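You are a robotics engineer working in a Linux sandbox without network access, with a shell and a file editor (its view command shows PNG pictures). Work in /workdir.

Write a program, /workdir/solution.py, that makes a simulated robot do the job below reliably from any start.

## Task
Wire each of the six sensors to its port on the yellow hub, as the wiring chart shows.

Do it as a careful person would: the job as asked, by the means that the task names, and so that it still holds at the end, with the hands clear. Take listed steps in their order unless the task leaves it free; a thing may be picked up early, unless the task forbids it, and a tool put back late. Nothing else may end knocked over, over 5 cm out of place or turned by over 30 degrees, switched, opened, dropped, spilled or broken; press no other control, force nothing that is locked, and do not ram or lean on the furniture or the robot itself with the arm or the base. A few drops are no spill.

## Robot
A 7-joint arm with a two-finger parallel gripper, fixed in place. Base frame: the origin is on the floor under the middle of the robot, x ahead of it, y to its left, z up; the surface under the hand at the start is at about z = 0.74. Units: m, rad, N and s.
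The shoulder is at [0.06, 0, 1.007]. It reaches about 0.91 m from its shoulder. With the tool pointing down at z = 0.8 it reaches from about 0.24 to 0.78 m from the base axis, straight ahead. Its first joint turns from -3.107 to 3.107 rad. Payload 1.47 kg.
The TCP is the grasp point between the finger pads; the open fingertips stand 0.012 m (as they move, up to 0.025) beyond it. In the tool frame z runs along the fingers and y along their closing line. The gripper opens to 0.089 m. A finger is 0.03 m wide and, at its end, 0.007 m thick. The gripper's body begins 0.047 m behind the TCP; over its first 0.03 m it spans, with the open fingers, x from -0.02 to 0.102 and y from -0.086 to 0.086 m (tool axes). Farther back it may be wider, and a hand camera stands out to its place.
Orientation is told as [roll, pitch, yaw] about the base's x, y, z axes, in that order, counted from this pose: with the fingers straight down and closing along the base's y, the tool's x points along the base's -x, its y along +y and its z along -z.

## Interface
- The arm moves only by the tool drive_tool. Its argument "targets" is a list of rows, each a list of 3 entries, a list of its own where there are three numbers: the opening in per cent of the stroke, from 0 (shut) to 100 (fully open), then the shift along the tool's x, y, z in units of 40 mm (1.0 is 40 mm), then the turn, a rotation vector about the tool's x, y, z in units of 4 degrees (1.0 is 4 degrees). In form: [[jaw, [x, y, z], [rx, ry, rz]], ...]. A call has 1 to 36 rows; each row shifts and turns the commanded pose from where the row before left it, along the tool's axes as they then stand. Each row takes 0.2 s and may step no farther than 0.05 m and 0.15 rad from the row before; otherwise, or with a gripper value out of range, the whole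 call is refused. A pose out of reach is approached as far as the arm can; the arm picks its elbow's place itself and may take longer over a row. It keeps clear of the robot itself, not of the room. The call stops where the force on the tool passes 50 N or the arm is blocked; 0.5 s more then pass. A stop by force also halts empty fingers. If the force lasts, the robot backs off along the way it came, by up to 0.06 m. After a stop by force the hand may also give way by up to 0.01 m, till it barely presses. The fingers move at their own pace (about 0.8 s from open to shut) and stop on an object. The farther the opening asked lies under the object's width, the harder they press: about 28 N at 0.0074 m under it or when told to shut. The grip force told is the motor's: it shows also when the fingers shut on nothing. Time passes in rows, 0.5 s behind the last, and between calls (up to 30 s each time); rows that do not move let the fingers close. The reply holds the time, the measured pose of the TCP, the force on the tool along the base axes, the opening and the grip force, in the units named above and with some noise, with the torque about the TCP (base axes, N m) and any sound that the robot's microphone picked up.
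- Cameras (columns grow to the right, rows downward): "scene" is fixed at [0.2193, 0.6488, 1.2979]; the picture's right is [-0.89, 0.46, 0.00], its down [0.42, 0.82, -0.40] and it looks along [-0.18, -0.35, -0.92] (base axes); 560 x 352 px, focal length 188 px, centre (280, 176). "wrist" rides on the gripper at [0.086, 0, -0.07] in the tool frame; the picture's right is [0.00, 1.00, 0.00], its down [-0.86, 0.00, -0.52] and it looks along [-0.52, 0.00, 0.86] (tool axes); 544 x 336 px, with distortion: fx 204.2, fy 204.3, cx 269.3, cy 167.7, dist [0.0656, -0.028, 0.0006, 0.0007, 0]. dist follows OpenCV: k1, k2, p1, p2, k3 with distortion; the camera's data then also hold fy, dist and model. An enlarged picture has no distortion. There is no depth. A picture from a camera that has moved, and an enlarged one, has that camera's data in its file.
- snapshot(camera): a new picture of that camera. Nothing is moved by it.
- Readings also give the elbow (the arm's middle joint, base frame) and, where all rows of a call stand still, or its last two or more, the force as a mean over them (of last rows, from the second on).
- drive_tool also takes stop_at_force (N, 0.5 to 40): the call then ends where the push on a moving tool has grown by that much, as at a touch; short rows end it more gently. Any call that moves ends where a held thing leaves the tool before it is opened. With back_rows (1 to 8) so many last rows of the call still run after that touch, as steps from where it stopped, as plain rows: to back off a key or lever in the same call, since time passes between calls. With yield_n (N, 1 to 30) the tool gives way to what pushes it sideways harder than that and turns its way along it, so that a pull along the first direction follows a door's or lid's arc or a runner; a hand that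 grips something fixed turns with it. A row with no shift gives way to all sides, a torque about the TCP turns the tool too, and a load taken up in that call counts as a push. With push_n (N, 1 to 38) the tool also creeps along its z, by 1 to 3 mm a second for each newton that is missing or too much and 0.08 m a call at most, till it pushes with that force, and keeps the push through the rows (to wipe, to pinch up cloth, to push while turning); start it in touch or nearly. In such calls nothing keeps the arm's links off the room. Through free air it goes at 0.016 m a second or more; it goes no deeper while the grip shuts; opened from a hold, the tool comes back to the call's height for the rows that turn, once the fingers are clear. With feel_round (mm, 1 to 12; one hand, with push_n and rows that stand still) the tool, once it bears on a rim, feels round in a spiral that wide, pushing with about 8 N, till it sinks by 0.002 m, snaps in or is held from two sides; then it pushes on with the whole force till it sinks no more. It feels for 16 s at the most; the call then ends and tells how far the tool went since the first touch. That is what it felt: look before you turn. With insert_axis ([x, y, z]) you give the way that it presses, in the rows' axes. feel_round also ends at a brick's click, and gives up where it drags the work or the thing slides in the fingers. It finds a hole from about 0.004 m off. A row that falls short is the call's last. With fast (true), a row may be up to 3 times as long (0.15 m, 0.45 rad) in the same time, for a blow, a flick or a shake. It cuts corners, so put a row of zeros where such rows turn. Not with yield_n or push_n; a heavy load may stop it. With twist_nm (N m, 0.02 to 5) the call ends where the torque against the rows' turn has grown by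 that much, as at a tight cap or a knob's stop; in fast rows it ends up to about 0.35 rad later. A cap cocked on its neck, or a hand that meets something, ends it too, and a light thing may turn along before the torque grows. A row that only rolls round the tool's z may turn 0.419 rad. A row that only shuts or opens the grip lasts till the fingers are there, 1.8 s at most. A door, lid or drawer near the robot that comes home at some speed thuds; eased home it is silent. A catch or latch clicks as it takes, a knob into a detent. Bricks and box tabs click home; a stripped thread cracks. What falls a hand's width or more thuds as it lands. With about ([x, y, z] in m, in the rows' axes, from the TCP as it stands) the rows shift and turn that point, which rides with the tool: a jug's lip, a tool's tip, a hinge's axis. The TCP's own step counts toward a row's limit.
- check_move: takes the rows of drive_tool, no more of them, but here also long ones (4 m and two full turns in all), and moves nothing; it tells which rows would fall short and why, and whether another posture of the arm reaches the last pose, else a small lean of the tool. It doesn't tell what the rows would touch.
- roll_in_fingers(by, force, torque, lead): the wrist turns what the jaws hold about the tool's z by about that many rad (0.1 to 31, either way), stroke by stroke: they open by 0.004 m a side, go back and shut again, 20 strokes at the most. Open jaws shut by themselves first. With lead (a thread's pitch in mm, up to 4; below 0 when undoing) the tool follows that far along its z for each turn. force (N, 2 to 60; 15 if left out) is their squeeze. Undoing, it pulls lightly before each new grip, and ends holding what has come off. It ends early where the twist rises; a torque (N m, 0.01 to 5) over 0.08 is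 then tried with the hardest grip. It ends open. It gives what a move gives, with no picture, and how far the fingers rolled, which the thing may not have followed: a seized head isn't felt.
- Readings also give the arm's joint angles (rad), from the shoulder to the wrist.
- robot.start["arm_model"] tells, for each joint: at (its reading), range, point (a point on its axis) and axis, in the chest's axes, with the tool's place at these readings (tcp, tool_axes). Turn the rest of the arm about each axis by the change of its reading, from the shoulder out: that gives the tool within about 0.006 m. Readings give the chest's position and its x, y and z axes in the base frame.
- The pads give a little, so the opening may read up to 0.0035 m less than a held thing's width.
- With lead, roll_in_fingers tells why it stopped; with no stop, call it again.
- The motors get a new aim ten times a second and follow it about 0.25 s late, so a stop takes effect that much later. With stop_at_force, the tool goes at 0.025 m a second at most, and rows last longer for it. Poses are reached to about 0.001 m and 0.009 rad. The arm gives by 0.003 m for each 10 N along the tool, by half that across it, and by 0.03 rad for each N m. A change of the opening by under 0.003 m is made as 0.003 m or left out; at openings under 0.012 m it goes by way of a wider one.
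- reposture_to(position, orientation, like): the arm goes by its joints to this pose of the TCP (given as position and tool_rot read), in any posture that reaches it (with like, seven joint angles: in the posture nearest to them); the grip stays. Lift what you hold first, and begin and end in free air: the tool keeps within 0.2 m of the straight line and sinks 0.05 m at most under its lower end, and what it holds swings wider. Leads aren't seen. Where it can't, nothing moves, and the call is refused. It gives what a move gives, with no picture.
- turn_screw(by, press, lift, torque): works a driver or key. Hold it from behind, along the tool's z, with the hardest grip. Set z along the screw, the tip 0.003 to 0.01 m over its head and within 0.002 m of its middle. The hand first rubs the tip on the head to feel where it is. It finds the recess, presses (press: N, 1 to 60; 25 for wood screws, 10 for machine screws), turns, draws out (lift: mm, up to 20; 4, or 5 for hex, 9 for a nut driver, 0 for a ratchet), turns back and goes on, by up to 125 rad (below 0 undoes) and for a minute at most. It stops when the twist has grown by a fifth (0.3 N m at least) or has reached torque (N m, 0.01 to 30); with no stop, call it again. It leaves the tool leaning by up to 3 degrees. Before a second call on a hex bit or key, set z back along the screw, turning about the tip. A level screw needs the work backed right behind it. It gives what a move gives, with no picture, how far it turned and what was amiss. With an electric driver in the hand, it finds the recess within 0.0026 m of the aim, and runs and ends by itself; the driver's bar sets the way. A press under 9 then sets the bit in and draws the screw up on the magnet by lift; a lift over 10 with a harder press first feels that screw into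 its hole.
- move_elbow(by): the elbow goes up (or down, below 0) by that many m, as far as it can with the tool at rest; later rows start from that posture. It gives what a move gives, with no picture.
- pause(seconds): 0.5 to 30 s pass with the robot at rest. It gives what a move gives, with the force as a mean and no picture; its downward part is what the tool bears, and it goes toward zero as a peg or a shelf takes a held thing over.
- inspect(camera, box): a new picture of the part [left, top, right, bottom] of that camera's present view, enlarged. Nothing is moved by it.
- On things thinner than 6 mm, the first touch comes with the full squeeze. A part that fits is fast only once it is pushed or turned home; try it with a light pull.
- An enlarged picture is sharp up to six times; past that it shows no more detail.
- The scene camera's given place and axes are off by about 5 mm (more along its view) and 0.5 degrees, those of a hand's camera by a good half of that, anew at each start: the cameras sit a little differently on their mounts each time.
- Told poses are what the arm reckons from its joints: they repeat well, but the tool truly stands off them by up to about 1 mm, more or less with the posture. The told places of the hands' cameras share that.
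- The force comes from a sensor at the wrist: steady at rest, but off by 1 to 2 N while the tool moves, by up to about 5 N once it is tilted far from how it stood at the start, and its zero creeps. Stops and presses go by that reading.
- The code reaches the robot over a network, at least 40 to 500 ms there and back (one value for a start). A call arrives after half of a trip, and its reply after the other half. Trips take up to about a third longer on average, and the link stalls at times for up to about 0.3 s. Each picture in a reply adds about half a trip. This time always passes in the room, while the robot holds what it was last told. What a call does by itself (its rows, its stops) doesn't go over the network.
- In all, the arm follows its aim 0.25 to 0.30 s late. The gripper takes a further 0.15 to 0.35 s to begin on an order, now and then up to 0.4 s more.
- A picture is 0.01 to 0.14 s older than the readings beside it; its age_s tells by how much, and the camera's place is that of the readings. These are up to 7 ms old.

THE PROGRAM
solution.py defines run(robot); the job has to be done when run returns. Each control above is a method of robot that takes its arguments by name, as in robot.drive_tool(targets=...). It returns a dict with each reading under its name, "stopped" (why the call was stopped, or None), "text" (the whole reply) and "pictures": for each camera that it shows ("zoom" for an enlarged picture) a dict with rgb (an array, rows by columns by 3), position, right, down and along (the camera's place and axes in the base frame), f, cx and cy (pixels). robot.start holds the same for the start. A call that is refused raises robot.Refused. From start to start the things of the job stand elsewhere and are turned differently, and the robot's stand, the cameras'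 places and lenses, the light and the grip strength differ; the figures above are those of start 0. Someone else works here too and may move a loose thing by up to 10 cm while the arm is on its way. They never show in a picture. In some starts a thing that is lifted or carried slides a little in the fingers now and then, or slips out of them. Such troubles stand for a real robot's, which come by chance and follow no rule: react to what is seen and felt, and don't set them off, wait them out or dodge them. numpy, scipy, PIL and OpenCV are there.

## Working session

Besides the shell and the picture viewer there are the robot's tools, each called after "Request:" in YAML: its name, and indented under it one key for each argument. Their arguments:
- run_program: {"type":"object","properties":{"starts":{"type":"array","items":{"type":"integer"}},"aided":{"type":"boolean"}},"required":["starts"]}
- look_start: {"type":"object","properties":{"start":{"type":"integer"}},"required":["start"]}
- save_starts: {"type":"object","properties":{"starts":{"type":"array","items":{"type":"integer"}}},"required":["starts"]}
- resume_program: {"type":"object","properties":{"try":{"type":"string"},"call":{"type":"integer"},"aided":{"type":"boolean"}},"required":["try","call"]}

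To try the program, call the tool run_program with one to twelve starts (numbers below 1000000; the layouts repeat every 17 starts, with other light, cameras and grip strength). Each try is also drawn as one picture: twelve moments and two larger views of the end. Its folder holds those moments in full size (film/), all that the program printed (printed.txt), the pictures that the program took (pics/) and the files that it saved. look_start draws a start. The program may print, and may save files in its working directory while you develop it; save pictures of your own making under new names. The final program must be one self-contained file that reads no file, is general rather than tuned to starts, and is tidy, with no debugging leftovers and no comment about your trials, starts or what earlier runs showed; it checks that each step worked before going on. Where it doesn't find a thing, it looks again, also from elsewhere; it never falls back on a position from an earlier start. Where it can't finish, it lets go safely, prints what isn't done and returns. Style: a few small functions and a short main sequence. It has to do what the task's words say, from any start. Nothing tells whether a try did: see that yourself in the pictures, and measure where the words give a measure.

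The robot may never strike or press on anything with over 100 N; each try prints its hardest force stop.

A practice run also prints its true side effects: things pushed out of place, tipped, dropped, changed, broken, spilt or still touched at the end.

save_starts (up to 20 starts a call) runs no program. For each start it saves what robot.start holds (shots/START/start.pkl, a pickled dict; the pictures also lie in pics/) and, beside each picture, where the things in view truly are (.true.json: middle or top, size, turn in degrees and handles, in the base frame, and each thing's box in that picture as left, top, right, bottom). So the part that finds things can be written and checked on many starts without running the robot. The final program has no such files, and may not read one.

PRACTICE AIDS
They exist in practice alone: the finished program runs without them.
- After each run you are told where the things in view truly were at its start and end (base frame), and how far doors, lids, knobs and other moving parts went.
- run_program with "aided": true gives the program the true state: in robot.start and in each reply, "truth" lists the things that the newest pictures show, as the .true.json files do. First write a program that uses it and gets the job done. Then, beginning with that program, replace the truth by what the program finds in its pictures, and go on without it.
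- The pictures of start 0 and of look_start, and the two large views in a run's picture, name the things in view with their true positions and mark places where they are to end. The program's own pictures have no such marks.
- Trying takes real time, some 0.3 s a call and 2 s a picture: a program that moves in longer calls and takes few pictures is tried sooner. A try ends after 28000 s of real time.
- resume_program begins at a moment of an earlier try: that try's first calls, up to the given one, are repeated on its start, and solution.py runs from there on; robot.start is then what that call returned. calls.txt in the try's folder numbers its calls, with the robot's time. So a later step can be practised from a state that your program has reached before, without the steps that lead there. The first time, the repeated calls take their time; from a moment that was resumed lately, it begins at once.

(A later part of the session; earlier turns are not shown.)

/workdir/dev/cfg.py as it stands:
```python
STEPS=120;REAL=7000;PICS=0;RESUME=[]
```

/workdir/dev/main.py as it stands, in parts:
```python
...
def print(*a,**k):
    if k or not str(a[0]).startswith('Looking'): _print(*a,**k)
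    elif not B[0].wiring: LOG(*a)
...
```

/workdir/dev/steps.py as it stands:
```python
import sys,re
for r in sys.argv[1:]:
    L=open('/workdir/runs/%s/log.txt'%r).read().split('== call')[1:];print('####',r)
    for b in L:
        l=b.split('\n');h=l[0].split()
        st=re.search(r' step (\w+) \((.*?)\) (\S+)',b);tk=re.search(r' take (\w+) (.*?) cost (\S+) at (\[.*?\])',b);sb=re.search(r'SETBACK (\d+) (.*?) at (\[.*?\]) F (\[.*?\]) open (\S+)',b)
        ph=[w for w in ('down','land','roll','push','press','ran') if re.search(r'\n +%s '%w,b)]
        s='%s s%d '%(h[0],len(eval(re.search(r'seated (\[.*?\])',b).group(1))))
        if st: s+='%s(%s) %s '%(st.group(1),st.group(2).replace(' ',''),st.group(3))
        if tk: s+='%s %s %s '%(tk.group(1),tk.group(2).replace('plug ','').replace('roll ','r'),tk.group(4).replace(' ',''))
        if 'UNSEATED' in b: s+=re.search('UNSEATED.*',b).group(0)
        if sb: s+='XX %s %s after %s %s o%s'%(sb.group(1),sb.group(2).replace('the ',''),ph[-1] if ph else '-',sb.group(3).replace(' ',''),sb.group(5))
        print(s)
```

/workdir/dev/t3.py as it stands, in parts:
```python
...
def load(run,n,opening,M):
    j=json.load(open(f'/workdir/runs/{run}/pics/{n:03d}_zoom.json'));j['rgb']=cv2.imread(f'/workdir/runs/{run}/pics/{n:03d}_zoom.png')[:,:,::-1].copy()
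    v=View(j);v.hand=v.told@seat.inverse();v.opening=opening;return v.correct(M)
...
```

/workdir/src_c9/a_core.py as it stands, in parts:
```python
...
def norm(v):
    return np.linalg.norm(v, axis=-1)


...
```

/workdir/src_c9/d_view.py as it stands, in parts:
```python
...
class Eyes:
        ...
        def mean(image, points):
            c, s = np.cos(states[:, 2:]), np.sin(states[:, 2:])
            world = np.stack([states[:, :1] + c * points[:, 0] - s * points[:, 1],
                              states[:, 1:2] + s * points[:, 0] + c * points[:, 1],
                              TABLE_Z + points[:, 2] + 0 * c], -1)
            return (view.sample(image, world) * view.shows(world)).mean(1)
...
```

```bash
cd /workdir && cat dev/main.py; sed -n 1090,1108p runs/036_start46/moves.txt; python3 dev/steps.py 036_start46 | tail -22
```

```text
exec(open('/workdir/dev/cfg.py').read())
B=[None]
class Enough(BaseException): pass
def N(): return B[0].robot.n
def keep(name,im): cv2.imwrite('d%04d_%s.jpg'%(N(),name),im)
def scene_pic(name,point=None,zoom=3):
    b=B[0];v=View(b.robot.start['pictures']['scene']).placed(b.arm.frame,ORIGIN)
    c=v.project(b.arm.pose.p if point is None else point);h=np.array([280,176])/zoom;c=np.clip(c,h,np.array([560,352])-h)
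    keep(name,b.robot.inspect(camera='scene',box=np.r_[c-h,c+h].tolist())['pictures']['zoom']['rgb'][:,:,::-1])
def wrapf(name,before=None,after=None):
    f=globals()[name]
    def g(*a,**k):
        if before: before(*a,**k)
        r=f(*a,**k)
        if after: after(r,*a,**k)
        return r
    globals()[name]=g
_look=Eyes.look_at;LAST=[]
def look(s,*a): v=_look(s,*a);LAST[:]=LAST[-1:]+[v];return v
Eyes.look_at=look
mm=lambda p:np.round(np.asarray(p)*1e3).astype(int).tolist()
STEP=[0]
def b_step(bench,scene):
    save(bench,scene);STEP[0]+=1
    LOG('== call',N(),'t=%.0f'%bench.robot.t,'real %.0f'%(time.time()-T0),'seated',sorted(bench.seated),'views',len(scene.views),'plugs',len(scene.plugs),' '.join('%s%d:%.2f'%(COLOURS[l.colour][0],len(l.plugs),l.clarity.mean()) for l in scene.leads))
    if STEP[0]>STEPS or time.time()-T0>globals().get('REAL',1e9): raise Enough()
wrapf('next_step',b_step)
def b_take(bench,scene,lead,g): LOG(' take',COLOURS[lead.colour],'cord %d'%g.index if g.plug is None else 'plug w%.0f roll %.2f'%(g.width*1e3,held_roll(g.hand.inverse()@g.plug)),'cost %.1f'%g.cost,'at',mm(g.hand.p),'z',g.hand.R[:,2].round(2))
def a_take(r,bench,scene,lead,g): keep('take',draw(LAST[-1],[] if g.plug is None else [bench.arm.pose@r],pts=(bench.arm.pose@r).p[None]));LOG('  down',N(),'F',bench.arm.force.round(1),'open %.1f'%(bench.arm.opening*1e3),'depth',((TIP_Z-r([[.008,0,0],[.02,0,0]])[:,2])*1e3).round(1))
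wrapf('take',b_take,a_take)
wrapf('lift_free',None,lambda r,arm,end,tail,*a:(scene_pic('hang',arm.pose.p-EZ*tail*.6,2) if PICS else 0))
wrapf('land',lambda arm,spot,tail,goal,*a:LOG(' land',N(),mm(spot),'->',mm(goal.p)))
def b_roll(arm,held,wall): LOG(' roll',N(),'wall',mm(wall.p[:2]),'roll %.2f'%held_roll(held))
wrapf('roll_upright',b_roll)
wrapf('push_in',lambda b,h,s,hd:LOG(' push',N(),'socket',s,'heading %.2f'%hd))
_fit=fit_held;FITS=[]
def fit_held(*a): r=_fit(*a);FITS.append(r);return r
_meas=measure_held
def measure_held(bench,held):
    FITS.clear()
    try: return _meas(bench,held)
    finally:
        p,f=max(FITS,key=lambda t:t[1]);h=bench.arm.pose.inverse()@p
        LOG('  held',N(),'found %.2f'%f,'tip moved',((h(PIN_TIP)-held(PIN_TIP))*1e3).round(1),'roll %.2f pitch %.2f'%(held_roll(h),h.R[2,0]),'x %.1f'%(h.p[0]*1e3),'depth',((TIP_Z-h([[.008,0,0],[.02,0,0]])[:,2])*1e3).round(1),'open %.1f'%(bench.arm.opening*1e3))
        keep('held',draw(LAST[-1],[p]))
SC=[None]
_si=Bench.scene_in
def scene_in(s,v):
    before=set(s.seated);SC[0]=_si(s,v)
    if before!=set(s.seated): LOG(' UNSEATED',before-set(s.seated))
    return SC[0]
Bench.scene_in=scene_in
wrapf('choose_step',None,lambda r,*a:LOG(' step',r.action and r.action.__name__,r.sockets,'%.1f'%r.cost))
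def PROBE(arm,anchor): LOG(' ran',N(),'reach %.0f'%(norm((arm.pose.p-anchor)[:2])*1e3),'F',arm.force.round(1));keep('ran',draw(B[0].eyes.look_at(arm.pose([0,0,.02]),2)))
def b_put(bench):
    import sys
    if not isinstance(sys.exc_info()[1],Setback): import traceback;LOG('EXC',traceback.format_exc())
    LOG(' SETBACK',N(),sys.exc_info()[1],'at',mm(bench.arm.pose.p),'F',bench.arm.force.round(1),'open %.1f'%(bench.arm.opening*1e3))
    if LAST: keep('last',draw(LAST[-1]))
    keep('fail',draw(bench.eyes.look_at(bench.arm.pose.p,1.3)));scene_pic('fail')
wrapf('put_down',b_put)
_run=run;_init=Bench.__init__
def init(s,r): _init(s,r);B[0]=s
Bench.__init__=init
_lw=Bench.learn_wiring
def lw(bench,views): _lw(bench,views);LOG('wiring',bench.wiring,bench.wiring==[(6,1),(7,3),(8,0),(9,5),(10,2),(11,4)]);keep('chart',draw(LAST[-1]))
Bench.learn_wiring=lw
def a_wire(r,bench,v): save(bench,SC[0]);LOG('DONE',N(),sorted(bench.seated));scene_pic('done',np.zeros(3),2)
wrapf('wire_up',None,a_wire)
wrapf('push_home',lambda b,s:LOG(' home',N(),s))
_print=print
def print(*a,**k):
    if k or not str(a[0]).startswith('Looking'): _print(*a,**k)
    elif not B[0].wiring: LOG(*a)
def run(robot):
    global T0
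    T0=time.time()
    try:
        if RESUME:
            key=min(RESUME,key=lambda k:abs(pickle.load(open('/workdir/runs/%s/st%04d.pkl'%k,'rb')).get('t',0)-robot.start['t']))
            bench,scene=restore(robot,*key);B[0]=bench;wire_up(bench,scene.views)
        else: _run(Counted(robot))
    except Enough: pass
    except Exception:
        import traceback;LOG(traceback.format_exc());print('EXC')
    print('seated',len(B[0].seated),'steps',STEP[0],'t %.0f real %.0f'%(B[0].robot.t,time.time()-T0))
_press=press
def press(arm,ready,most):
    out=[];f0=[]
    def note(reply):
        r=Arm.note(arm,reply);f0.append(arm.force);f=arm.frame.R.T@(arm.force-f0[0]);d=(arm.pose.p-ready.p)*1e3
        out.append('%.1f:%.0f'%(-d[2],f[2])+('(%.0f,%.0f|%.1f,%.1f)'%(*f[:2],*d[:2]) if 2<len(f0)<5 else ''))
        if len(f0)==1 and norm(d)>2: out.append('OFF %s joints %s'%(d.round(1),arm.joints.round(2)))
        return r
    arm.note=note
    try: r=_press(arm,ready,most)
    finally: del arm.note
    LOG('  press' if most<25 else '  cap',r[0],' '.join(out));return r
wrapf('colour_fits',None,lambda r,*a:LOG('  colours',np.round(r,1)))
2221 drive 3 3341.6 [ 0.526 -0.278  0.944] [-0.56  0.13  0.04  2.01 -0.08  0.81  0.3 ] [ 2.  1. -2.] stops so far: 1, the hardest at 50 N
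2224 drive 3 3343.0 [ 0.4   -0.309  0.93 ] [-0.65 -0.23 -0.09  2.58 -0.11  0.34  0.14] [ 1.  1. -1.] stops so far: 1, the hardest at 50 N
2227 drive 3 3344.5 [ 0.369 -0.434  0.944] [-0.69  0.1  -0.28  2.05  0.09  0.79 -0.24] [ 2.  1. -1.] stops so far: 1, the hardest at 50 N
2230 drive 3 3346.1 [ 0.244 -0.464  0.929] [-0.79 -0.08 -0.43  2.39  0.36  0.44 -0.74] [ 2.  1. -2.] stops so far: 1, the hardest at 50 N
2231 repos 0 3347.3 [ 0.244 -0.463  0.93 ] [-1.18 -0.08 -0.05  2.39  0.43  0.45 -0.79] [ 2.  1. -2.] stops so far: 1, the hardest at 50 N
2234 drive 4 3349.1 [ 0.104 -0.366  0.94 ] [-1.38 -0.45 -0.14  2.62  0.15  0.79 -0.83] [ 2.  1. -2.] stops so far: 1, the hardest at 50 N
2237 drive 16 3361.4 [ 0.205 -0.349  0.856] [-1.86 -0.29  0.78  2.68  0.    0.52  1.48] [ 2.  1. -1.] stops so far: 1, the hardest at 50 N
2239 drive 2 3362.6 [ 0.178 -0.309  0.83 ] [-1.76 -0.39  0.71  2.86  0.1   0.43  1.42] [ 2.  1. -2.] stops so far: 1, the hardest at 50 N
2241 drive 3 3366.0 [ 0.172 -0.322  0.772] [-2.42 -0.09  1.21  2.83 -0.5   0.2   1.8 ] [ 2.  1. -1.] stops so far: 1, the hardest at 50 N
2242 drive 1 3366.8 [ 0.172 -0.322  0.771] [-2.45 -0.09  1.23  2.83 -0.52  0.2   1.83] [ 2.  1. -2.] stops so far: 1, the hardest at 50 N
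2243 drive 1 3367.7 [ 0.172 -0.323  0.77 ] [-2.49 -0.08  1.27  2.82 -0.57  0.2   1.86] [ 2.  1. -1.] stops so far: 1, the hardest at 50 N
2244 drive 1 3368.8 [ 0.172 -0.323  0.769] [-2.56 -0.05  1.33  2.8  -0.63  0.22  1.9 ] [-2. 11. 22.] stops so far: 1, the hardest at 50 N
2245 drive 1 3369.9 [ 0.17  -0.321  0.768] [-2.47 -0.05  1.24  2.81 -0.55  0.24  1.82] [1. 4. 5.] mean force: [-2.43, 11.27, 20.37]|stops so far: 2, the hardest at 71 N|stopped in row 1: the force on the tool passed its limit at 71 N (the readings are from after the stop); the commanded pose is now the measured one
2246 drive 6 3371.7 [ 0.17  -0.32   0.789] [-2.1  -0.18  0.96  2.84 -0.15  0.28  1.53] [ 2.  0. -2.] stops so far: 2, the hardest at 71 N
2247 drive 24 3378.1 [ 0.189 -0.322  0.808] [-1.62 -0.11  0.44  2.68  0.09  0.56 -1.54] [ 2.  1. -2.] stops so far: 2, the hardest at 71 N
2248 drive 6 3383.4 [ 0.204 -0.413  0.783] [-1.48  0.32  0.35  2.22 -0.5   0.83 -1.04] [ 1.  1. -2.] stops so far: 2, the hardest at 71 N
2249 drive 36 3390.3 [ 0.122 -0.436  0.78 ] [-1.58  0.3   0.26  2.26 -0.52  0.76 -1.2 ] [ 4.  2. -1.] stops so far: 2, the hardest at 71 N|stopped in row 32: the force on the tool changed by as much as was asked; the commanded pose now lies on the row's line, as far along as the tool got
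2251 drive 1 3391.7 [ 0.133 -0.431  0.77 ] [-1.56  0.33  0.26  2.26 -0.54  0.74 -1.17] [ 2.  1. -2.] stops so far: 2, the hardest at 71 N
2252 drive 1 3392.9 [ 0.134 -0.431  0.77 ] [-1.56  0.33  0.26  2.26 -0.54  0.74 -1.17] [ 2.  1. -2.] mean force: [2.38, 0.97, -1.79]|stops so far: 2, the hardest at 71 N
1271 s8 lay_plug() 7.1 green w8 r0.90 [48,-274,49] 
1342 s8 lay_plug() 7.1 green w14 r1.78 [139,-58,28] 
1418 s8 lay_out() 7.5 green cord 52 [137,-76,46] 
1489 s8 lay_plug() 7.3 green w14 r1.68 [115,12,23] 
1563 s8 lay_out() 7.8 purple cord 10 [81,-159,48] 
1633 s8 plug_in(0,8) 7.1 purple w8 r1.08 [134,188,36] XX 1650 thing slipped out after push [-21,93,108] o0.0
1713 s8 plug_in(0,8) 3.6 purple w14 r-0.00 [-141,153,45] 
1786 s9 plug_in(8,0) 0.5 purple w8 r-1.50 [-142,268,31] XX 1806 plug has turned in fingers after push [-22,156,116] o7.6
1870 s9 bring_over(8,0) 5.1 purple cord 40 [-111,175,94] 
1908 s9 plug_in(8,0) 0.6 purple w8 r-1.62 [-185,259,26] 
1994 s10 lay_out() 7.9 green cord 12 [106,-10,49] 
2065 s10 plug_in(5,9) 7.7 green w8 r1.60 [134,-19,24] 
2122 s11 straighten(9,5) 3.7 green w8 r-1.63 [-110,-245,28] XX 2131 cord caught after down [-109,-244,54] o8.0
2196 s11 bring_over(9,5) 5.2 green cord 42 [-56,-193,81] 
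2236 s11 straighten(9,5) 2.2 green w8 r-1.46 [-201,-256,32] 
2279 s11 pull_aside() 1.3 yellow cord 50 [-6,-134,90] 
2347 s11 plug_in(9,5) 1.0 green w8 r1.30 [-152,-330,37] XX 2371 plug has turned in fingers after push [-28,-141,87] o8.0
2437 s11 straighten(9,5) 2.0 green w14 r-1.38 [-180,-197,27] 
2479 s11 straighten(9,5) 2.3 green w14 r-1.58 [-168,-324,26] 
2521 s11 plug_in(9,5) 1.8 green w8 r-1.60 [-145,-324,25] XX 2532 cord caught after roll [40,-243,76] o8.4
2597 s11 straighten(9,5) 2.5 green w14 r-1.58 [-168,-299,25] 
2638 s11 plug_in(9,5) 0.9 green w8 r-1.54 [-183,-306,26] 
```

```bash
cd /workdir && awk -v a=2236 '/^== call/{p=($3==a)} p' runs/036_start46/log.txt; cat src/h_plan.py
```

```text
== call 2236 t=3349 real 5302 seated [0, 1, 2, 3, 4, 5, 6, 7, 8, 10, 11] views 18 plugs 12 g2:0.78 w2:0.51 p2:0.55 y2:0.38 b2:0.23 r2:0.20
 step straighten (9, 5) 2.2
 take green plug w8 roll -1.46 cost 0.5 at [-201, -256, 32] z [ 0.08 -0.24 -0.97]
  colours [-0.5 -0.8  0.6  1.3 -0.5 -0.9]
   call 2245 stopped in row 1: the force on the tool  [] [1.1 3.5 5.4] open 0.0080
  down 2246 F [ 2.3  0.5 -1.9] open 8.0 depth [ 9.9 13.1]
   call 2249 stopped in row 32: the force on the tool [] [ 4.5  1.7 -1.2] open 0.0080
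 ran 2249 reach 319 F [ 4.5  1.7 -1.2]


# ---------------------------------------------------------------- choosing grasps

PLUG_BALLS = np.array([[0, 0, 1, 7], [0, 0, -6, 7], [0, 0, -13, 7], [0, 0, -20, 7], [0, 0, -28, 3], [0, 0, -32.5, 3],
                       [9, 0, 0, 4.5], [13, 0, 0, 4.5], [17, 0, 0, 4]]) * MM
ROOM = np.vstack([BLOCKS, FITTINGS, TABLE - [0, 0, 4 * MM], FURNITURE])
BOOT_HOLD = PAD_HALF + 8.1 * MM


def plug_balls(plug):
    return np.c_[plug(PLUG_BALLS[:, :3]), PLUG_BALLS[:, 3]]


def box_outline(boxes):
    """Points on the edges and faces of boxes, closer together on small ones."""
    points = []
    for low, high in boxes:
        counts = np.clip(np.ceil((high - low) / (16 * MM)).astype(int) + 1, 2, 4)
        cells = grid(*[np.linspace(0, 1, count) for count in counts])
        points.append(low + cells[((cells == 0) | (cells == 1)).sum(1) >= 2] * (high - low))
    return np.vstack(points)


def room_clearance(places, turns, opening):
    """How far the hand stays from the fixed things at each of some poses."""
    points = (places[:, None] + box_outline(hand_boxes(opening)) @ turns.transpose(0, 2, 1)).astype(np.float32)
    near = [box for box in ROOM if (box[0] < points.max((0, 1)) + 0.01).all() and (box[1] > points.min((0, 1)) - 0.01).all()]
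    return box_distance(points, np.array(near, np.float32)).min(1)


def touched(places, turns, boxes, balls):
    """For each pose of the hand and each ball, how much the ball is in the way of some boxes on the hand (0 to 1)."""
    local = ((balls[None, :, :3] - places[:, None]) @ turns).astype(np.float32)
    return np.clip((balls[:, 3] + 1.5 * MM - box_distance(local, boxes.astype(np.float32))) / (3 * MM), 0, 1)


class Scene:
    """The plugs and leads that a round of views shows."""

    def __init__(self, views, plugs, leads):
        self.views, self.plugs, self.leads = views, plugs, leads

    def without(self, lead, kept=None):
        """The scene as it is once a lead has been taken up, but for one plug that may be kept."""
        plugs = [plug for plug in self.plugs if plug is kept or plug not in lead.plugs]
        return Scene(self.views, plugs, [other for other in self.leads if other is not lead])

    def obstacles(self, near, reach, without=None, skipped=()):
        """Balls for the plugs and cords round a place, with a weight that tells how bad it is to touch each."""
        balls = [np.c_[plug_balls(plug), np.full(len(PLUG_BALLS), 2.0)] for plug in self.plugs if plug is not without]
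        for lead in self.leads:
            sure = lead.sure > 0.1
            sure[list(skipped) if lead is without else []] = False
            balls.append(np.c_[lead.cord[sure], np.tile([CORD_RADIUS, 0.35], (sure.sum(), 1))])
        balls = np.vstack(balls + [np.zeros((0, 5))])
        return balls[norm(balls[:, :3] - near) < reach]


class Grasp:
    """A pose and an opening from which the fingers close on a plug, or on the cord at one of its points."""

    def __init__(self, cost, hand, opening, width, plug=None, index=None):
        self.cost, self.hand, self.opening, self.width, self.plug, self.index = cost, hand, opening, width, plug, index


NO_GRASP = Grasp(np.inf, None, 0, 0)


def best_hand(arm, hands, costs, opening, balls, foreign, sweep):
    """The cheapest of some poses of the hand that is in reach and free, with its cost.

    With a sweep, which is how far the hand is to turn afterwards, it may take hold either way round."""
    if not hands:
        return np.inf, None
    if sweep is not None:
        hands = hands + [Pose(hand.p, hand.R * [-1, -1, 1]) for hand in hands]
    places, turns = np.array([hand.p for hand in hands]), np.array([hand.R for hand in hands])
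    if sweep is not None:
        rolls = wrap(bearing(arm.outward(places)) - bearing(turns[:, :, 0]))
        costs = np.tile(costs, 2) + 0.03 * np.abs(rolls) + np.clip(np.abs(rolls - sweep) - 2.6, 0, 1.5)
    lean = np.arccos(np.clip(-turns[:, 2, 2], -1, 1))
    costs = np.where(lean < 0.8, costs + 1.2 * lean ** 2, np.inf)
    free = np.isfinite(costs)
    if free.any():
        costs[free] = np.where(room_clearance(places[free], turns[free], opening) > 1.5 * MM, costs[free], np.inf)
    free = np.nonzero(np.isfinite(costs))[0]
    jaws = np.array([[[-PAD_HALF, -opening / 2, -45 * MM], [PAD_HALF, opening / 2, TIP_Z]]])
    costs[free] += touched(places[free], turns[free], hand_boxes(opening), balls) @ balls[:, 4]
    costs[free] += touched(places[free], turns[free], jaws, foreign) @ foreign[:, 4]
    for k in np.argsort(costs)[:len(free)]:
        if costs[k] < 6 and arm.reaches(hands[k], hands[k].moved(-0.06 * hands[k].R[:, 2])):
            return costs[k], hands[k]
    return np.inf, None


def hand_on(thing, roll, pitch, held_at):
    """The hand turned against a thing from the straight hold, so that the thing's origin is at a place in the tool frame."""
    R = thing.R @ turn(EX * roll) @ DOWN @ turn(EY * pitch)
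    return Pose(thing.p - R @ held_at, R)


def lowest_point(hand, opening):
    return hand.p[2] + (finger_boxes(opening) * hand.R[2]).min(1).sum(1).min()


def stood(hand, opening, floor, cord):
    """The hand drawn back along its fingers till these stand neither in the floor nor in a piece of cord."""
    x, y, z = np.abs(hand.local(cord)).T
    under = (x < PAD_HALF + MM) & (np.abs(y - opening / 2 - 3.5 * MM) < 5 * MM)
    back = max((floor - lowest_point(hand, opening)) / max(-hand.R[2, 2], 0.5), (TIP_Z + MM - z[under]).max(initial=0))
    return hand.moved(-back * hand.R[:, 2])


def depth_of(hand, point):
    """How far a point lies behind the fingertips, in mm."""
    return (TIP_Z - hand.local(point)[2]) / MM


class Site:
    """What lies round a plug: its floor, its own cord by the boot, the obstacles, and those that must not come between the jaws.

    The sweep is None for a plug that is to be put in; one that is only to be moved may have its cord pressed flat."""

    def __init__(self, scene, lead, plug, sweep):
        bottom = plug(PLUG_SKIN)[:, 2].min()
        self.floor = max(bottom, -2 * MM) if bottom < 2 * MM else 0.0
        cord = lead.cord[:11] if plug is lead.plugs[0] else lead.cord[:-12:-1]
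        low = self.floor + CORD_RADIUS
        self.sweep, self.cord = sweep, np.clip(cord, [-1, -1, low], [1, 1, 1 if sweep is None else low])
        self.hook = angle_between(plug.R[:, 0], cord[10] - cord[6])
        self.balls = scene.obstacles(plug.p, 0.17, plug)
        own = cdist(self.balls[:, :3], cord).min(1) < 0.1 * MM
        self.balls[own, 4] = 0.08
        self.foreign = self.balls[~own]

    def best_hand(self, arm, hands, costs, opening):
        return best_hand(arm, hands, np.array(costs), opening, self.balls, self.foreign, self.sweep)


def boot_grasp(arm, site, plug, opening):
    from_above, level = np.arctan2(-plug.R[2, 1], plug.R[2, 2]), np.arcsin(plug.R[2, 0])
    hands, costs, pitches = [], [], np.r_[np.linspace(-0.45, 0.45, 7), 0.54, level - [0.04, 0.12, 0.2]]
    for lean, pitch, depth in grid([0, -0.15, 0.15, -0.35, 0.35, -0.6, 0.6], pitches[np.abs(pitches) < 0.55], [8, 5.5, 4]):
        roll = wrap(from_above + lean)
        if abs(roll) < (1.85 if site.sweep is None else 1.95):
            hand = hand_on(plug, roll, pitch, [BOOT_HOLD, 0, TIP_Z - (depth - 12 * np.sin(pitch)) * MM])
            hands.append(stood(hand, opening, site.floor, site.cord))
            shallow = max(0, 6.5 - depth_of(hands[-1], plug(EX * 12 * MM)))
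            costs.append(0.3 + 1.2 * pitch ** 2 + 0.17 * shallow ** 2 + max(0, abs(roll) - 1.6))
    return Grasp(*site.best_hand(arm, hands, costs, opening), opening, BOOT_WIDTH, plug)


def body_grasp(arm, site, plug, opening):
    choices = grid([0, -0.25, 0.25], np.linspace(-0.45, 0.45, 7), [0, 8, -8], [12, 6]) if plug.R[2, 2] > 0.4 else np.zeros((0, 4))
    hands = [stood(hand_on(plug, roll, pitch, [x * MM, 0, TIP_Z - depth * MM]), opening, site.floor, site.cord)
             for roll, pitch, x, depth in choices]
    shallow = np.array([12 - depth_of(hand, plug.p) for hand in hands])
    costs = choices[:, :3] ** 2 @ [8, 2, 0.003] + 0.002 * shallow ** 3
    return Grasp(*site.best_hand(arm, hands, costs, opening), opening, BODY_WIDTH, plug)


def side_grasp(arm, site, plug, opening):
    """A grasp across the body of a lying plug, good for laying it elsewhere."""
    hands, costs = [], []
    for roll, along, depth in grid([0, -0.3, 0.3], [-24, -18, -10], [7, 4, 11]) if abs(plug.R[2, 2]) < 0.85 else ():
        spot = Pose(plug(EZ * along * MM), axes_from(EZ, plug.R[:, 2]))
        hand = stood(hand_on(spot, roll, 0, EZ * (TIP_Z - depth * MM)), opening, site.floor, site.cord)
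        axis = hand.local(plug(np.outer(np.arange(-26, 6), EZ) * MM))
        gripped = ((np.abs(axis[:, 0]) < PAD_HALF) & (axis[:, 2] < TIP_Z - 2.5 * MM)).sum()
        if gripped > 8 and box_distance(hand.local(plug(PLUG_BALLS[6:, :3])), finger_boxes(BODY_WIDTH)).min() > 4.5 * MM:
            hands.append(hand)
            crossed = (np.abs(hand.local(site.cord)[:, :2]) < [PAD_HALF + 3 * MM, 7 * MM]).all(1).any()
            costs.append(0.05 * max(0, 18 - gripped) + 0.3 * (depth_of(hand, spot.p) < 5) + 2 * crossed)
    return Grasp(*site.best_hand(arm, hands, costs, opening), opening, BODY_WIDTH, plug)


def plug_grasp(arm, site, plug):
    """The best grasp on a plug. To be put in, it is taken by its body if it stands, else by its boot."""
    kinds = [(boot_grasp, 22, 0), (boot_grasp, 15, 0.25), (boot_grasp, 32, 0.15), (body_grasp, 28, 0), (body_grasp, 21, 0.3)]
    if site.sweep is not None:
        kinds = [(side_grasp, 26, 0), (side_grasp, 20, 0.3)] + kinds
    best = NO_GRASP
    for kind, opening, extra in kinds:
        if best.cost > extra + 0.3:
            grasp = kind(arm, site, plug, opening * MM)
            grasp.cost = extra + grasp.cost * (1 if site.sweep is None or kind is side_grasp else 0.5)
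            best = min(best, grasp, key=lambda g: g.cost)
    return best


def cord_grasp(arm, scene, lead, wish):
    """The best pinch on a cord; wish gives a cost for each of its points."""
    best, opening = NO_GRASP, 16 * MM
    wish = wish + 3 * np.clip(0.5 - lead.sure, 0, 1) + 0.3 * np.clip(6 - box_distance(lead.cord, SOLIDS) / MM, 0, 4)
    wish = wish + 8 * np.maximum(lead.cord[:, 2] - 0.08, 0)
    for k in sorted(range(4, len(lead.cord) - 4, 2), key=lambda k: wish[k]):
        along, place = unit(lead.cord[k + 2] - lead.cord[k - 2]), np.maximum(lead.cord[k], [-1, -1, CORD_RADIUS])
        if wish[k] + 0.2 > best.cost or abs(along[2]) > 0.75 or lead.sure[k] < 0.25:
            continue
        hands, costs = [], []
        for roll, pitch, depth in grid([0, -0.3, 0.3], [0, -0.3, 0.3, -0.6, 0.6], [7, 4, 2] + [14] * int(place[2] > 0.07)):
            spot = Pose(place, axes_from(EZ, along))
            hand = hand_on(spot, roll, pitch, [-np.sign(pitch) * 11 * MM * (depth < 5), 0, TIP_Z - depth * MM])
            hands.append(stood(hand, opening, 0, lead.cord[:0]))
            depth = depth_of(hands[-1], place)
            costs.append(wish[k] + along[2] ** 2 + 0.06 * max(0, 5 - depth) ** 2 - 0.01 * depth if depth > 1 else np.inf)
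        balls = scene.obstacles(place, 0.17)
        foreign = scene.obstacles(place, 0.06, lead, range(max(0, k - 5), min(len(lead.cord), k + 6)))
        grasp = Grasp(*best_hand(arm, hands, np.array(costs), opening, balls, foreign, 0), opening, 2 * CORD_RADIUS, index=k)
        best = min(best, grasp, key=lambda g: g.cost)
    return best


# ---------------------------------------------------------------- choosing places

# Points on the top edges of the board's walls, with x pointing away from the wall.
WALLS = ([Pose([20 * MM, y * MM, TOP], np.eye(3)) for y in np.r_[-100:101:20, (SENSORS[:, 1:2] / MM + [-14, 14]).ravel()]]
         + [Pose([-50 * MM, y * MM, TOP], turn(EZ * np.pi)) for y in range(-100, 101, 20)]
         + [Pose([-12 * MM, side * 302 * MM, TOP], turn(EZ * side * np.pi / 2)) for side in (1, -1)])
PIN_BALL, PIN_RADIUS = 32.5 * MM, 2.7 * MM
TETHER = 0.265
DRAWN = 0.36
LANE = -0.165


def cord_root(plug):
    """Where the cord has left a plug's boot and is free to bend."""
    return plug([35 * MM, 0, 0])


def stretch(plug, anchor):
    """How much of the tether it takes to join a plug to an anchor."""
    way = anchor - cord_root(plug)
    return norm(way) + 8 * MM * angle_between(plug.R[:, 0], way)


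def brushed(plugs, balls):
    """How much each ball is in the way of a plug that goes through some poses (0 to 1)."""
    own = np.vstack([plug_balls(plug) for plug in plugs])
    gaps = cdist(balls[:, :3], own[:, :3]) - own[:, 3] - balls[:, 3:4]
    return np.clip((1.5 * MM - gaps.min(1)) / (3 * MM), 0, 1)


def path_cost(hands, plugs, opening, balls):
    """How bad it is to take the hand and the plug in it through some poses."""
    places, turns = np.array([hand.p for hand in hands]), np.array([hand.R for hand in hands])
    if room_clearance(places, turns, opening).min() < MM:
        return np.inf
    balls = balls[norm(balls[:, :3] - places[0]) < 0.2]
    return (touched(places, turns, hand_boxes(opening), balls).max(0) + 2 * brushed(plugs, balls)) @ balls[:, 4]


def held_roll(held):
    """How far a held plug's pin is turned about the boot, away from along the fingers."""
    return np.arctan2(held.R[2, 1], -held.R[2, 2])


def roll_path(held, wall):
    """Poses of the hand and the plug that turn the pin down against a wall."""
    roll = held_roll(held)
    start = max(0.45, np.pi / 2 - abs(roll))

    def plug_at(rise, slope):
        depth = np.interp(rise, [0.45, 1.0], [11, 4.5]) * MM
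        place = [PIN_RADIUS + PIN_BALL * np.cos(rise), 0, PIN_BALL * np.sin(rise) - depth]
        return wall @ Pose(place, axes_from([np.cos(slope), 0, np.sin(slope)], -np.sign(roll) * EY))

    rises, slopes = np.linspace(start, np.pi / 2, 9), np.linspace(start, np.pi / 2 - abs(roll), 9)
    return [plug_at(rise, slope) @ held.inverse() for rise, slope in zip(rises, slopes)], [plug_at(rise, rise) for rise in rises]


def best_wall(arm, balls, held, socket, anchor):
    """The freest piece of wall near a socket at which to turn the held plug; None if its pin points down already."""
    if abs(held_roll(held)) < 0.3:
        return None
    costs = []
    for wall in WALLS:
        hands, plugs = (poses[::2] for poses in roll_path(held, wall))
        above = [[pose.moved(EZ * rise) for pose in (poses[0], poses[-1]) for rise in (0.02, 0.04)] for poses in (hands, plugs)]
        costs.append(6 * norm(wall.p - SOCKETS[socket]) + path_cost(hands + above[0], plugs + above[1], BOOT_WIDTH, balls))
        if anchor is not None:
            costs[-1] += 300 * max(0, max(stretch(plug, anchor) for plug in plugs) - TETHER + 0.02)
    for k in np.argsort(costs):
        if costs[k] < 15 and arm.reaches(*roll_path(held, WALLS[k])[0][::8]):
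            return WALLS[k]
    raise Setback("there is no free wall to turn the plug at")


def plug_over(socket, heading, gap):
    """An upright plug with its pin's tip so far above a socket; at heading 0 its boot points at the robot."""
    return Pose(SOCKETS[socket] - PIN_TIP + gap * EZ, turn(EZ * (np.pi + heading)))


def stands_in(plug, socket):
    x, y, z = plug(PIN_TIP) - SOCKETS[socket]
    return np.hypot(x, y) < 4 * MM and z < -2 * MM and plug.R[2, 2] > 0.96


def best_heading(arm, balls, held, socket, partner):
    """The way for a plug's boot to point: to the robot's side, a little to the other end, and clear of the rest."""
    wish = np.sign(SOCKETS[socket, 1] - SOCKETS[partner, 1]) * (0.15 if socket < 6 else 0.45)
    wish *= norm(SOCKETS[socket] - SOCKETS[partner]) > 0.15
    headings, costs = wish + np.arange(-6, 7) * 0.15, []
    for heading in headings:
        plugs = [plug_over(socket, heading, gap) for gap in (HOME, 5 * MM, 25 * MM)]
        hands = [plug @ held.inverse() for plug in plugs]
        costs.append(3 * (heading - wish) ** 2 + path_cost(hands, plugs, 18 * MM, balls) if arm.reaches(hands[0]) else np.inf)
    return headings[np.argmin(costs)]


def crowding(places, balls, reach):
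    """How much lies within some reach of each place, seen from above."""
    return np.clip(1 - cdist(places[:, :2], balls[:, :2]) / reach, 0, 1) @ balls[:, 4]


def landing_spot(balls, stops, partner):
    """A free place on the robot's side for a loose plug, from which its cord just reaches some stops."""
    spots = grid(LANE + np.array([-0.03, -0.015, 0]), np.arange(-0.4, 0.41, 0.02), [0])
    slack = cdist(spots, stops).max(1) - 0.35
    costs = crowding(spots, balls, 0.08) + (slack / 0.03) ** 2 + 5 * norm(spots - SOCKETS[partner]) + 10 * np.abs(spots[:, 0] - LANE + 0.015)
    return spots[costs.argmin()]


def drawn_end(balls, anchor, loose, socket):
    """A free place on the robot's side at which a cord ends that is drawn out straight from its seated plug, past a socket."""
    side = np.sign(socket[1] - anchor[1])
    ends = anchor * [1, 1, 0] + [[x, side * np.sqrt(DRAWN ** 2 - x ** 2), 0] for x in (-0.16, -0.18, -0.2)]
    costs = sum(crowding(loose + (ends - loose) * share, balls, 0.06) for share in np.linspace(0.3, 1.1, 4))
    costs += 10 * norm(ends - loose) + 10 * np.abs(ends[:, 0] + 0.18)
    return ends[(costs + 100 * np.maximum(np.abs(ends[:, 1]) - 0.41, 0)).argmin()]


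def unwinding(lead, *ways):
    """How far a lead's second plug has to turn, the way round that opens its cord, to point its boot along that and then some ways."""
    plug = lead.plugs[1]
    bearings = np.unwrap(bearing(np.vstack([plug.R[:, 0], lead.cord[::-1] - plug.p, *ways])))
    return bearings[-1] - bearings[0]


def would_loop(arm, lead, socket):
    """Whether the last joint can turn a lead's second plug to a socket only the way round that puts a loop into the cord."""
    first, plug = lead.plugs
    outward = bearing(arm.outward(plug.p))
    possible = wrap(outward - bearing(-plug.R[:, 0])) - outward
    return abs(unwinding(lead, first.p - SOCKETS[socket], -EX) - possible) > np.pi


def laid_flat(held, place, way):
    """The pose of the hand that lays the held plug on the table at a place, as flat as may be, its boot pointing some way."""
    turns = [axes_from(side * np.cross(way, EZ), way * [1, 1, 0]) @ held.R.T for side in (1, -1)]
    lean, heading = split_tilt(min(turns, key=lambda R: R[2, 2]))
    hand = Pose(np.zeros(3), join_tilt(unit(lean) * min(norm(lean), 0.5), heading))
    lowest = hand(np.vstack([held(PLUG_SKIN), box_outline(finger_boxes(0.025))]))[:, 2].min()
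    return hand.moved((place - hand(held.p)) * [1, 1, 0] + EZ * (MM - lowest))


def best_lane(arm, balls, tail, near):
    """Start and end of a free stretch of table along which to lay a loose lead's tail.

    It lies behind the strip, from where no lead can reach over the table's edge and slide off."""
    lanes = grid([0.14, 0.165, 0.19], np.arange(-0.18, 0.28, 0.03), [1, -1])
    ends = lanes * [1, 1, 0]
    starts = ends + np.outer(lanes[:, 2], EY) * 0.9 * tail
    costs = sum(weight * crowding(ends + (starts - ends) * share, balls, 0.07) for share, weight in ((0, 1), (0.2, 0.5), (0.6, 0.15), (1, 0.3)))
    costs += 2 * norm(starts - near) + 15 * ends[:, 0] + 3 * np.abs(ends[:, 1]) + 100 * np.maximum(np.abs(starts[:, 1]) - 0.27, 0)
    k = next((k for k in np.argsort(costs) if arm.reaches(Pose(ends[k] + 0.09 * EZ, turn(-0.33 * EY) @ DOWN))), costs.argmin())
    return starts[k], ends[k]
```

```bash
cd /workdir && cat src/a_core.py src/b_model.py; python3 -c "
import pickle
s=pickle.load(open('shots/0/start.pkl','rb'));print(s['arm_model'])" 2>&1 | head -20
```

```text
"""Wire the six sensors to the hub's ports, as the wiring chart shows."""
import itertools

import cv2
import numpy as np
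from scipy.optimize import linear_sum_assignment
from scipy.spatial.distance import cdist
from scipy.spatial.transform import Rotation

MM = 1e-3
EX, EY, EZ = np.eye(3)
DOWN = np.diag([-1.0, 1.0, -1.0])


# ---------------------------------------------------------------- geometry

def unit(v):
    v = np.asarray(v, float)
    return v / np.maximum(np.linalg.norm(v, axis=-1, keepdims=True), 1e-12)


def norm(v):
    return np.linalg.norm(v, axis=-1)


def turn(vector):
    return cv2.Rodrigues(np.asarray(vector, float))[0]


def turn_vector(matrix):
    return Rotation.from_matrix(matrix).as_rotvec()


def wrap(angle):
    return (angle + np.pi) % (2 * np.pi) - np.pi


def bearing(v):
    return np.arctan2(v[..., 1], v[..., 0])


def angle_between(a, b):
    return np.arccos(np.clip(np.sum(unit(a) * unit(b), -1), -1, 1))


def axes_from(z, x):
    """Right-handed axes (columns) with the given z, and x as near to the given one as can be."""
    z = unit(z)
    x = unit(x - z * (z @ x))
    return np.array([x, np.cross(z, x), z]).T


def grid(*ranges):
    return np.stack(np.meshgrid(*ranges, indexing="ij"), -1).reshape(-1, len(ranges))


class Pose:
    """A place p and axes R (columns); calling it maps local points to the outer frame."""

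    def __init__(self, p, R):
        self.p, self.R = np.array(p, float), np.array(R, float)

    def __call__(self, points):
        return np.asarray(points) @ self.R.T + self.p

    def __matmul__(self, other):
        return Pose(self(other.p), self.R @ other.R)

    def local(self, points):
        return (np.asarray(points) - self.p) @ self.R

    def inverse(self):
        return Pose(-self.p @ self.R, self.R.T)

    def moved(self, shift):
        return Pose(self.p + shift, self.R)

    def turned(self, vector, about):
        Q = turn(vector)
        return Pose(about + Q @ (self.p - about), Q @ self.R)

    def nudged(self, six):
        return Pose(self.p + six[:3], turn(six[3:]) @ self.R)


ORIGIN = Pose(np.zeros(3), np.eye(3))


def box_distance(points, boxes):
    """Signed distance of points to the nearest of some boxes [low corner, high corner]."""
    best = np.full(points.shape[:-1], np.inf)
    for low, high in boxes:
        out = np.maximum(low - points, points - high)
        best = np.minimum(best, norm(np.maximum(out, 0)) + np.minimum(out.max(-1), 0))
    return best


def boxes_hide(eye, points, boxes):
    """Whether a box lies on the line from the eye to each point."""
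    step = points - eye
    step = 1 / np.where(np.abs(step) < 1e-9, 1e-9, step)
    hidden = np.zeros(points.shape[:-1], bool)
    for low, high in boxes:
        a, b = (low - eye) * step, (high - eye) * step
        enter, leave = np.minimum(a, b).max(-1), np.maximum(a, b).min(-1)
        hidden |= (enter < leave) & (enter < 1) & (leave > 0)
    return hidden


# ---------------------------------------------------------------- shapes of the things
# Board frame: on the table under the hub's middle and under the row of sockets;
# x points from the sockets to the parking strip, z up.

TABLE_Z = 0.74
TOP = 46 * MM
STRIP_TOP = 20.5 * MM
PORTS = np.array([[0, y, 46] for y in (92.5, 55.5, 18.5, -18.5, -55.5, -92.5)]) * MM
SENSORS = np.array([[0, y, 46] for y in (275, 215, 155, -155, -215, -275)]) * MM
SOCKETS = np.vstack([PORTS, SENSORS])
HOLES = np.array([[75, side * y, 20.5] for side in (-1, 1) for y in (23, 77, 123, 177, 223, 277)]) * MM
RING_RADIUS, BORE_RADIUS, HOLE_RADIUS = 8.65 * MM, 3.1 * MM, 7.65 * MM
HOLE_DEPTH = 17 * MM
BLOCKS = np.array([[[-50, -115, -9], [20, 115, 46]],
                   [[-45, 128, -9], [20, 302, 46]],
                   [[-45, -302, -9], [20, -128, 46]],
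                   [[-70, -315, -9], [30, 315, 5]],
                   [[63, -293, -9], [87, 293, 20.5]]]) * MM
FITTINGS = np.array([[[-80, 128, -9], [-45, 302, 44]],
                     [[-82, -302, -9], [-45, -128, 40]],
                     [[-30, -334, -9], [-10, 334, 6]],
                     [[65, -312, -9], [85, 312, 6]]]) * MM
TABLE = np.array([[[-2, -2, -1], [2, 2, 0]]], float)
SOLIDS = np.vstack([BLOCKS, FITTINGS, TABLE])
# Room taken by the chart's stand, a second stand and a box.
FURNITURE = np.array([[[275, -240, 0], [500, 240, 500]],
                      [[220, 370, 0], [500, 800, 400]],
                      [[-110, 505, 0], [60, 800, 100]]]) * MM

# Plug frame: where the axes of the body and the boot meet; z away from the pin, x along the boot.
# Each part is (axis, outline as [place along the axis, radius]).
BODY = (2, np.array([[-15, 6.0], [-13, 6.9], [5.3, 6.9], [7.5, 5.9]]) * MM)
BOOT = (0, np.array([[0, 5.95], [11, 5.95], [14.5, 4.95], [17.5, 4.05], [20, 3.0]]) * MM)
COLLAR = (2, np.array([[-26.3, 6.0], [-25.3, 6.9], [-15.7, 6.9], [-15, 6.3]]) * MM)
PIN = (2, np.array([[-35, 1.2], [-33, 2.7], [-26, 2.7]]) * MM)
PARTS = (BODY, BOOT, COLLAR, PIN)
PIN_TIP = np.array([0, 0, -35]) * MM
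CAP = np.array([0, 0, 7.5]) * MM
BOOT_END = np.array([20, 0, 0]) * MM
BOOT_WIDTH, BODY_WIDTH = 8 * MM, 13.8 * MM
HOME = -9 * MM
CORD_RADIUS = 2 * MM
CORD_LENGTH = 0.325

# Tool frame.
TIP_Z = 25.3 * MM
PAD_HALF = 15.5 * MM
FULL_OPENING = 0.089
WRIST_CAMERA = np.array([0.086, 0, -0.07])


def finger_boxes(opening):
    """Plates, backings and knuckles of both fingers, in the tool frame."""
    drop = 13.0 * max(0.0, (opening - 0.025) / 0.064) ** 1.9
    half = opening / MM / 2
    right = np.array([[[-15.5, half, -15], [15.5, half + 7, 25.3]],
                      [[-8.5, half + 7, -15], [8.5, half + 14, 17]],
                      [[-14, half + 2, -48], [14, half + 17, -15]],
                      [[-8, half + 17, -48], [8, half + 33, -27]]]) - [0, 0, drop]
    left = right[:, ::-1] * [0, -1, 0] + right * [1, 0, 1]
    return np.vstack([right, left]) * MM


def hand_boxes(opening):
    """The whole hand with its camera, in the tool frame."""
    link = 57 + opening / MM / 3
    fixed = np.array([[[-8, -link, -65], [8, link, -37]],
                      [[-25, -51, -80], [25, 51, -47]],
                      [[-38, -52, -210], [38, 52, -80]],
                      [[-60, -19, -122], [-30, 19, -78]],
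                      [[30, -22, -135], [112, 22, -60]]]) * MM
    return np.vstack([finger_boxes(opening), fixed])
{'at': [1.54549, -0.26093, -0.0007, 2.08933, 0.00105, 1.31406, -1.59558], 'range': [[-3.05433, 3.05433], [-2.02458, 2.05949], [-3.05433, 3.05433], [-0.05236, 3.15905], [-3.05433, 3.05433], [-1.65806, 3.10669], [-3.05433, 3.05433]], 'point': [[0.06, 0.0, 0.0], [0.06, 0.0, 0.0], [0.0581, -0.0756, 0.2831], [0.0594, -0.0249, 0.2966], [0.0685, 0.3259, 0.2844], [0.0685, 0.3259, 0.2844], [0.0704, 0.4018, 0.1873]], 'axis': [[0.0, 0.0, 1.0], [-0.9997, 0.0252, 0.0], [-0.0065, -0.258, 0.9661], [-0.9997, 0.0259, 0.0002], [0.025, 0.9667, -0.2547], [-0.9997, 0.0262, 0.0012], [-0.0012, -0.0008, -1.0]], 'slides': [False, False, False, False, False, False, False], 'tcp': [0.0702, 0.4017, 0.0375], 'tool_axes': [[-1.0, 0.0013, 0.0012], [0.0013, 1.0, -0.0008], [-0.0012, -0.0008, -1.0]]}
```

```bash
cd /workdir && cat > dev/t60.py <<'E'
import re,glob,numpy as np,sys
rows=[]
for f in glob.glob('runs/03[3-6]_start*/moves.txt'):
    prev=None
    for l in open(f):
        m=re.match(r'(\d+) (\w+) (\d+) ([\d.]+) \[(.*?)\] \[(.*?)\] \[(.*?)\]',l)
        if not m: prev=None;continue
        j=np.array(m[6].split(),float);p=np.array(m[5].split(),float)
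        if len(j)!=7: continue
        if prev is not None and m[2]=='drive' and np.linalg.norm(p-prev[0])<0.07 and abs(j[6]-prev[1][6])<0.6:
            rows.append([j[3],j[5],abs(j[2])-abs(prev[1][2]),np.hypot(p[0]-.06,p[1]),p[2],j[2],j[1]])
        prev=(p,j)
R=np.array(rows);print(len(R))
a=[0,2.0,2.3,2.5,2.6,2.7,2.8,2.9,3.2];b=[-1,.15,.3,.45,.6,.9,1.5,3]
print('j4\\j6',b)
for lo,hi in zip(a,a[1:]):
    s='%.1f '%lo
    for l2,h2 in zip(b,b[1:]):
        k=(R[:,0]>=lo)&(R[:,0]<hi)&(R[:,1]>=l2)&(R[:,1]<h2)
        s+=' %5d:%4.2f/%4.2f'%(k.sum(),(R[k,2]>0.04).mean() if k.any() else 0,R[k,2].max() if k.any() else 0)
    print(s)
E
python3 dev/t60.py; grep -h "passed its limit" runs/03[3-6]_start*/moves.txt | cut -c1-230
```

```text
8073
j4\j6 [-1, 0.15, 0.3, 0.45, 0.6, 0.9, 1.5, 3]
0.0      6:0.00/0.02     7:0.00/0.03     3:0.00/0.04    42:0.07/0.14  1243:0.03/0.29  2537:0.02/0.22   281:0.06/0.73
2.0      3:0.67/0.17    13:0.15/0.06    63:0.08/0.26   231:0.03/0.06  1834:0.03/0.44   292:0.03/0.09     0:0.00/0.00
2.3     18:0.06/0.13    55:0.04/0.07   198:0.08/0.27   365:0.05/0.24   259:0.14/1.61     7:0.14/0.06     0:0.00/0.00
2.5     15:0.33/0.43    52:0.10/0.48    63:0.11/0.19    86:0.10/0.08    62:0.13/0.12     4:0.25/0.34     0:0.00/0.00
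2.6     10:0.20/0.26    31:0.06/0.05    86:0.14/0.09    46:0.09/0.07    35:0.20/0.18     0:0.00/0.00     0:0.00/0.00
2.7      3:0.33/0.36    11:0.09/0.06    36:0.08/0.07    20:0.00/0.01    10:0.10/0.13     0:0.00/0.00     0:0.00/0.00
2.8      3:0.33/0.50     9:0.44/0.50    10:0.10/0.05     5:0.20/0.06     3:0.00/-0.09     0:0.00/0.00     0:0.00/0.00
2.9      3:0.33/0.10     2:0.00/0.00     5:0.20/0.11     4:0.25/0.12     2:0.50/0.06     0:0.00/0.00     0:0.00/0.00
255 drive 3 502.4 [ 0.476 -0.378  0.848] [-0.78  0.43  0.05  1.83 -0.02  0.87  0.06] [ 0. -0.  3.] stops so far: 1, the hardest at 50 N|stopped in row 2: the force on the tool passed its limit at 50 N (the readings are from after 
173 drive 3 296.0 [ 0.548 -0.017  0.844] [ 0.26  0.24 -0.3   2.13  0.1   0.79 -0.11] [-0.  0.  1.] heard: snap|stops so far: 1, the hardest at 50 N|stopped in row 1: the force on the tool passed its limit at 50 N (the readings are
2158 drive 1 3510.8 [0.526 0.045 0.818] [-0.27  0.19  0.34  2.32  0.05  0.55 -0.6 ] [-0. -0.  0.] mean force: [1.79, -0.84, 3.17]|heard: pop|stops so far: 1, the hardest at 50 N|stopped in row 1: the force on the tool passed its l
2622 drive 1 4329.4 [0.549 0.057 0.846] [-0.05  0.24  0.17  2.12 -0.06  0.78  0.16] [-1.  0.  3.] stops so far: 2, the hardest at 50 N|stopped in row 1: the force on the tool passed its limit at 50 N (the readings are from after t
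299 drive 3 460.3 [0.549 0.069 0.844] [-0.31  0.27  0.47  2.11 -0.18  0.8   0.26] [-0. -1. -0.] heard: snap|stops so far: 1, the hardest at 50 N|stopped in row 3: the force on the tool passed its limit at 50 N (the readings are fr
569 drive 3 836.9 [0.55  0.106 0.844] [ 0.59  0.29 -0.39  2.08  0.14  0.81  0.11] [-0. -1.  0.] heard: snap|stops so far: 2, the hardest at 50 N|stopped in row 3: the force on the tool passed its limit at 50 N (the readings are fr
645 drive 3 959.6 [0.55  0.106 0.844] [ 0.08  0.26  0.14  2.09 -0.05  0.79  0.25] [-0. -1.  0.] heard: snap|stops so far: 3, the hardest at 50 N|stopped in row 3: the force on the tool passed its limit at 50 N (the readings are fr
1747 drive 3 2644.5 [ 0.559 -0.215  0.844] [-0.14  0.4  -0.29  1.9   0.16  0.87  0.27] [-0.  0. -0.] heard: snap|stops so far: 1, the hardest at 50 N|stopped in row 3: the force on the tool passed its limit at 50 N (the readings a
2245 drive 1 3369.9 [ 0.17  -0.321  0.768] [-2.47 -0.05  1.24  2.81 -0.55  0.24  1.82] [1. 4. 5.] mean force: [-2.43, 11.27, 20.37]|stops so far: 2, the hardest at 71 N|stopped in row 1: the force on the tool passed its limit at 7
```

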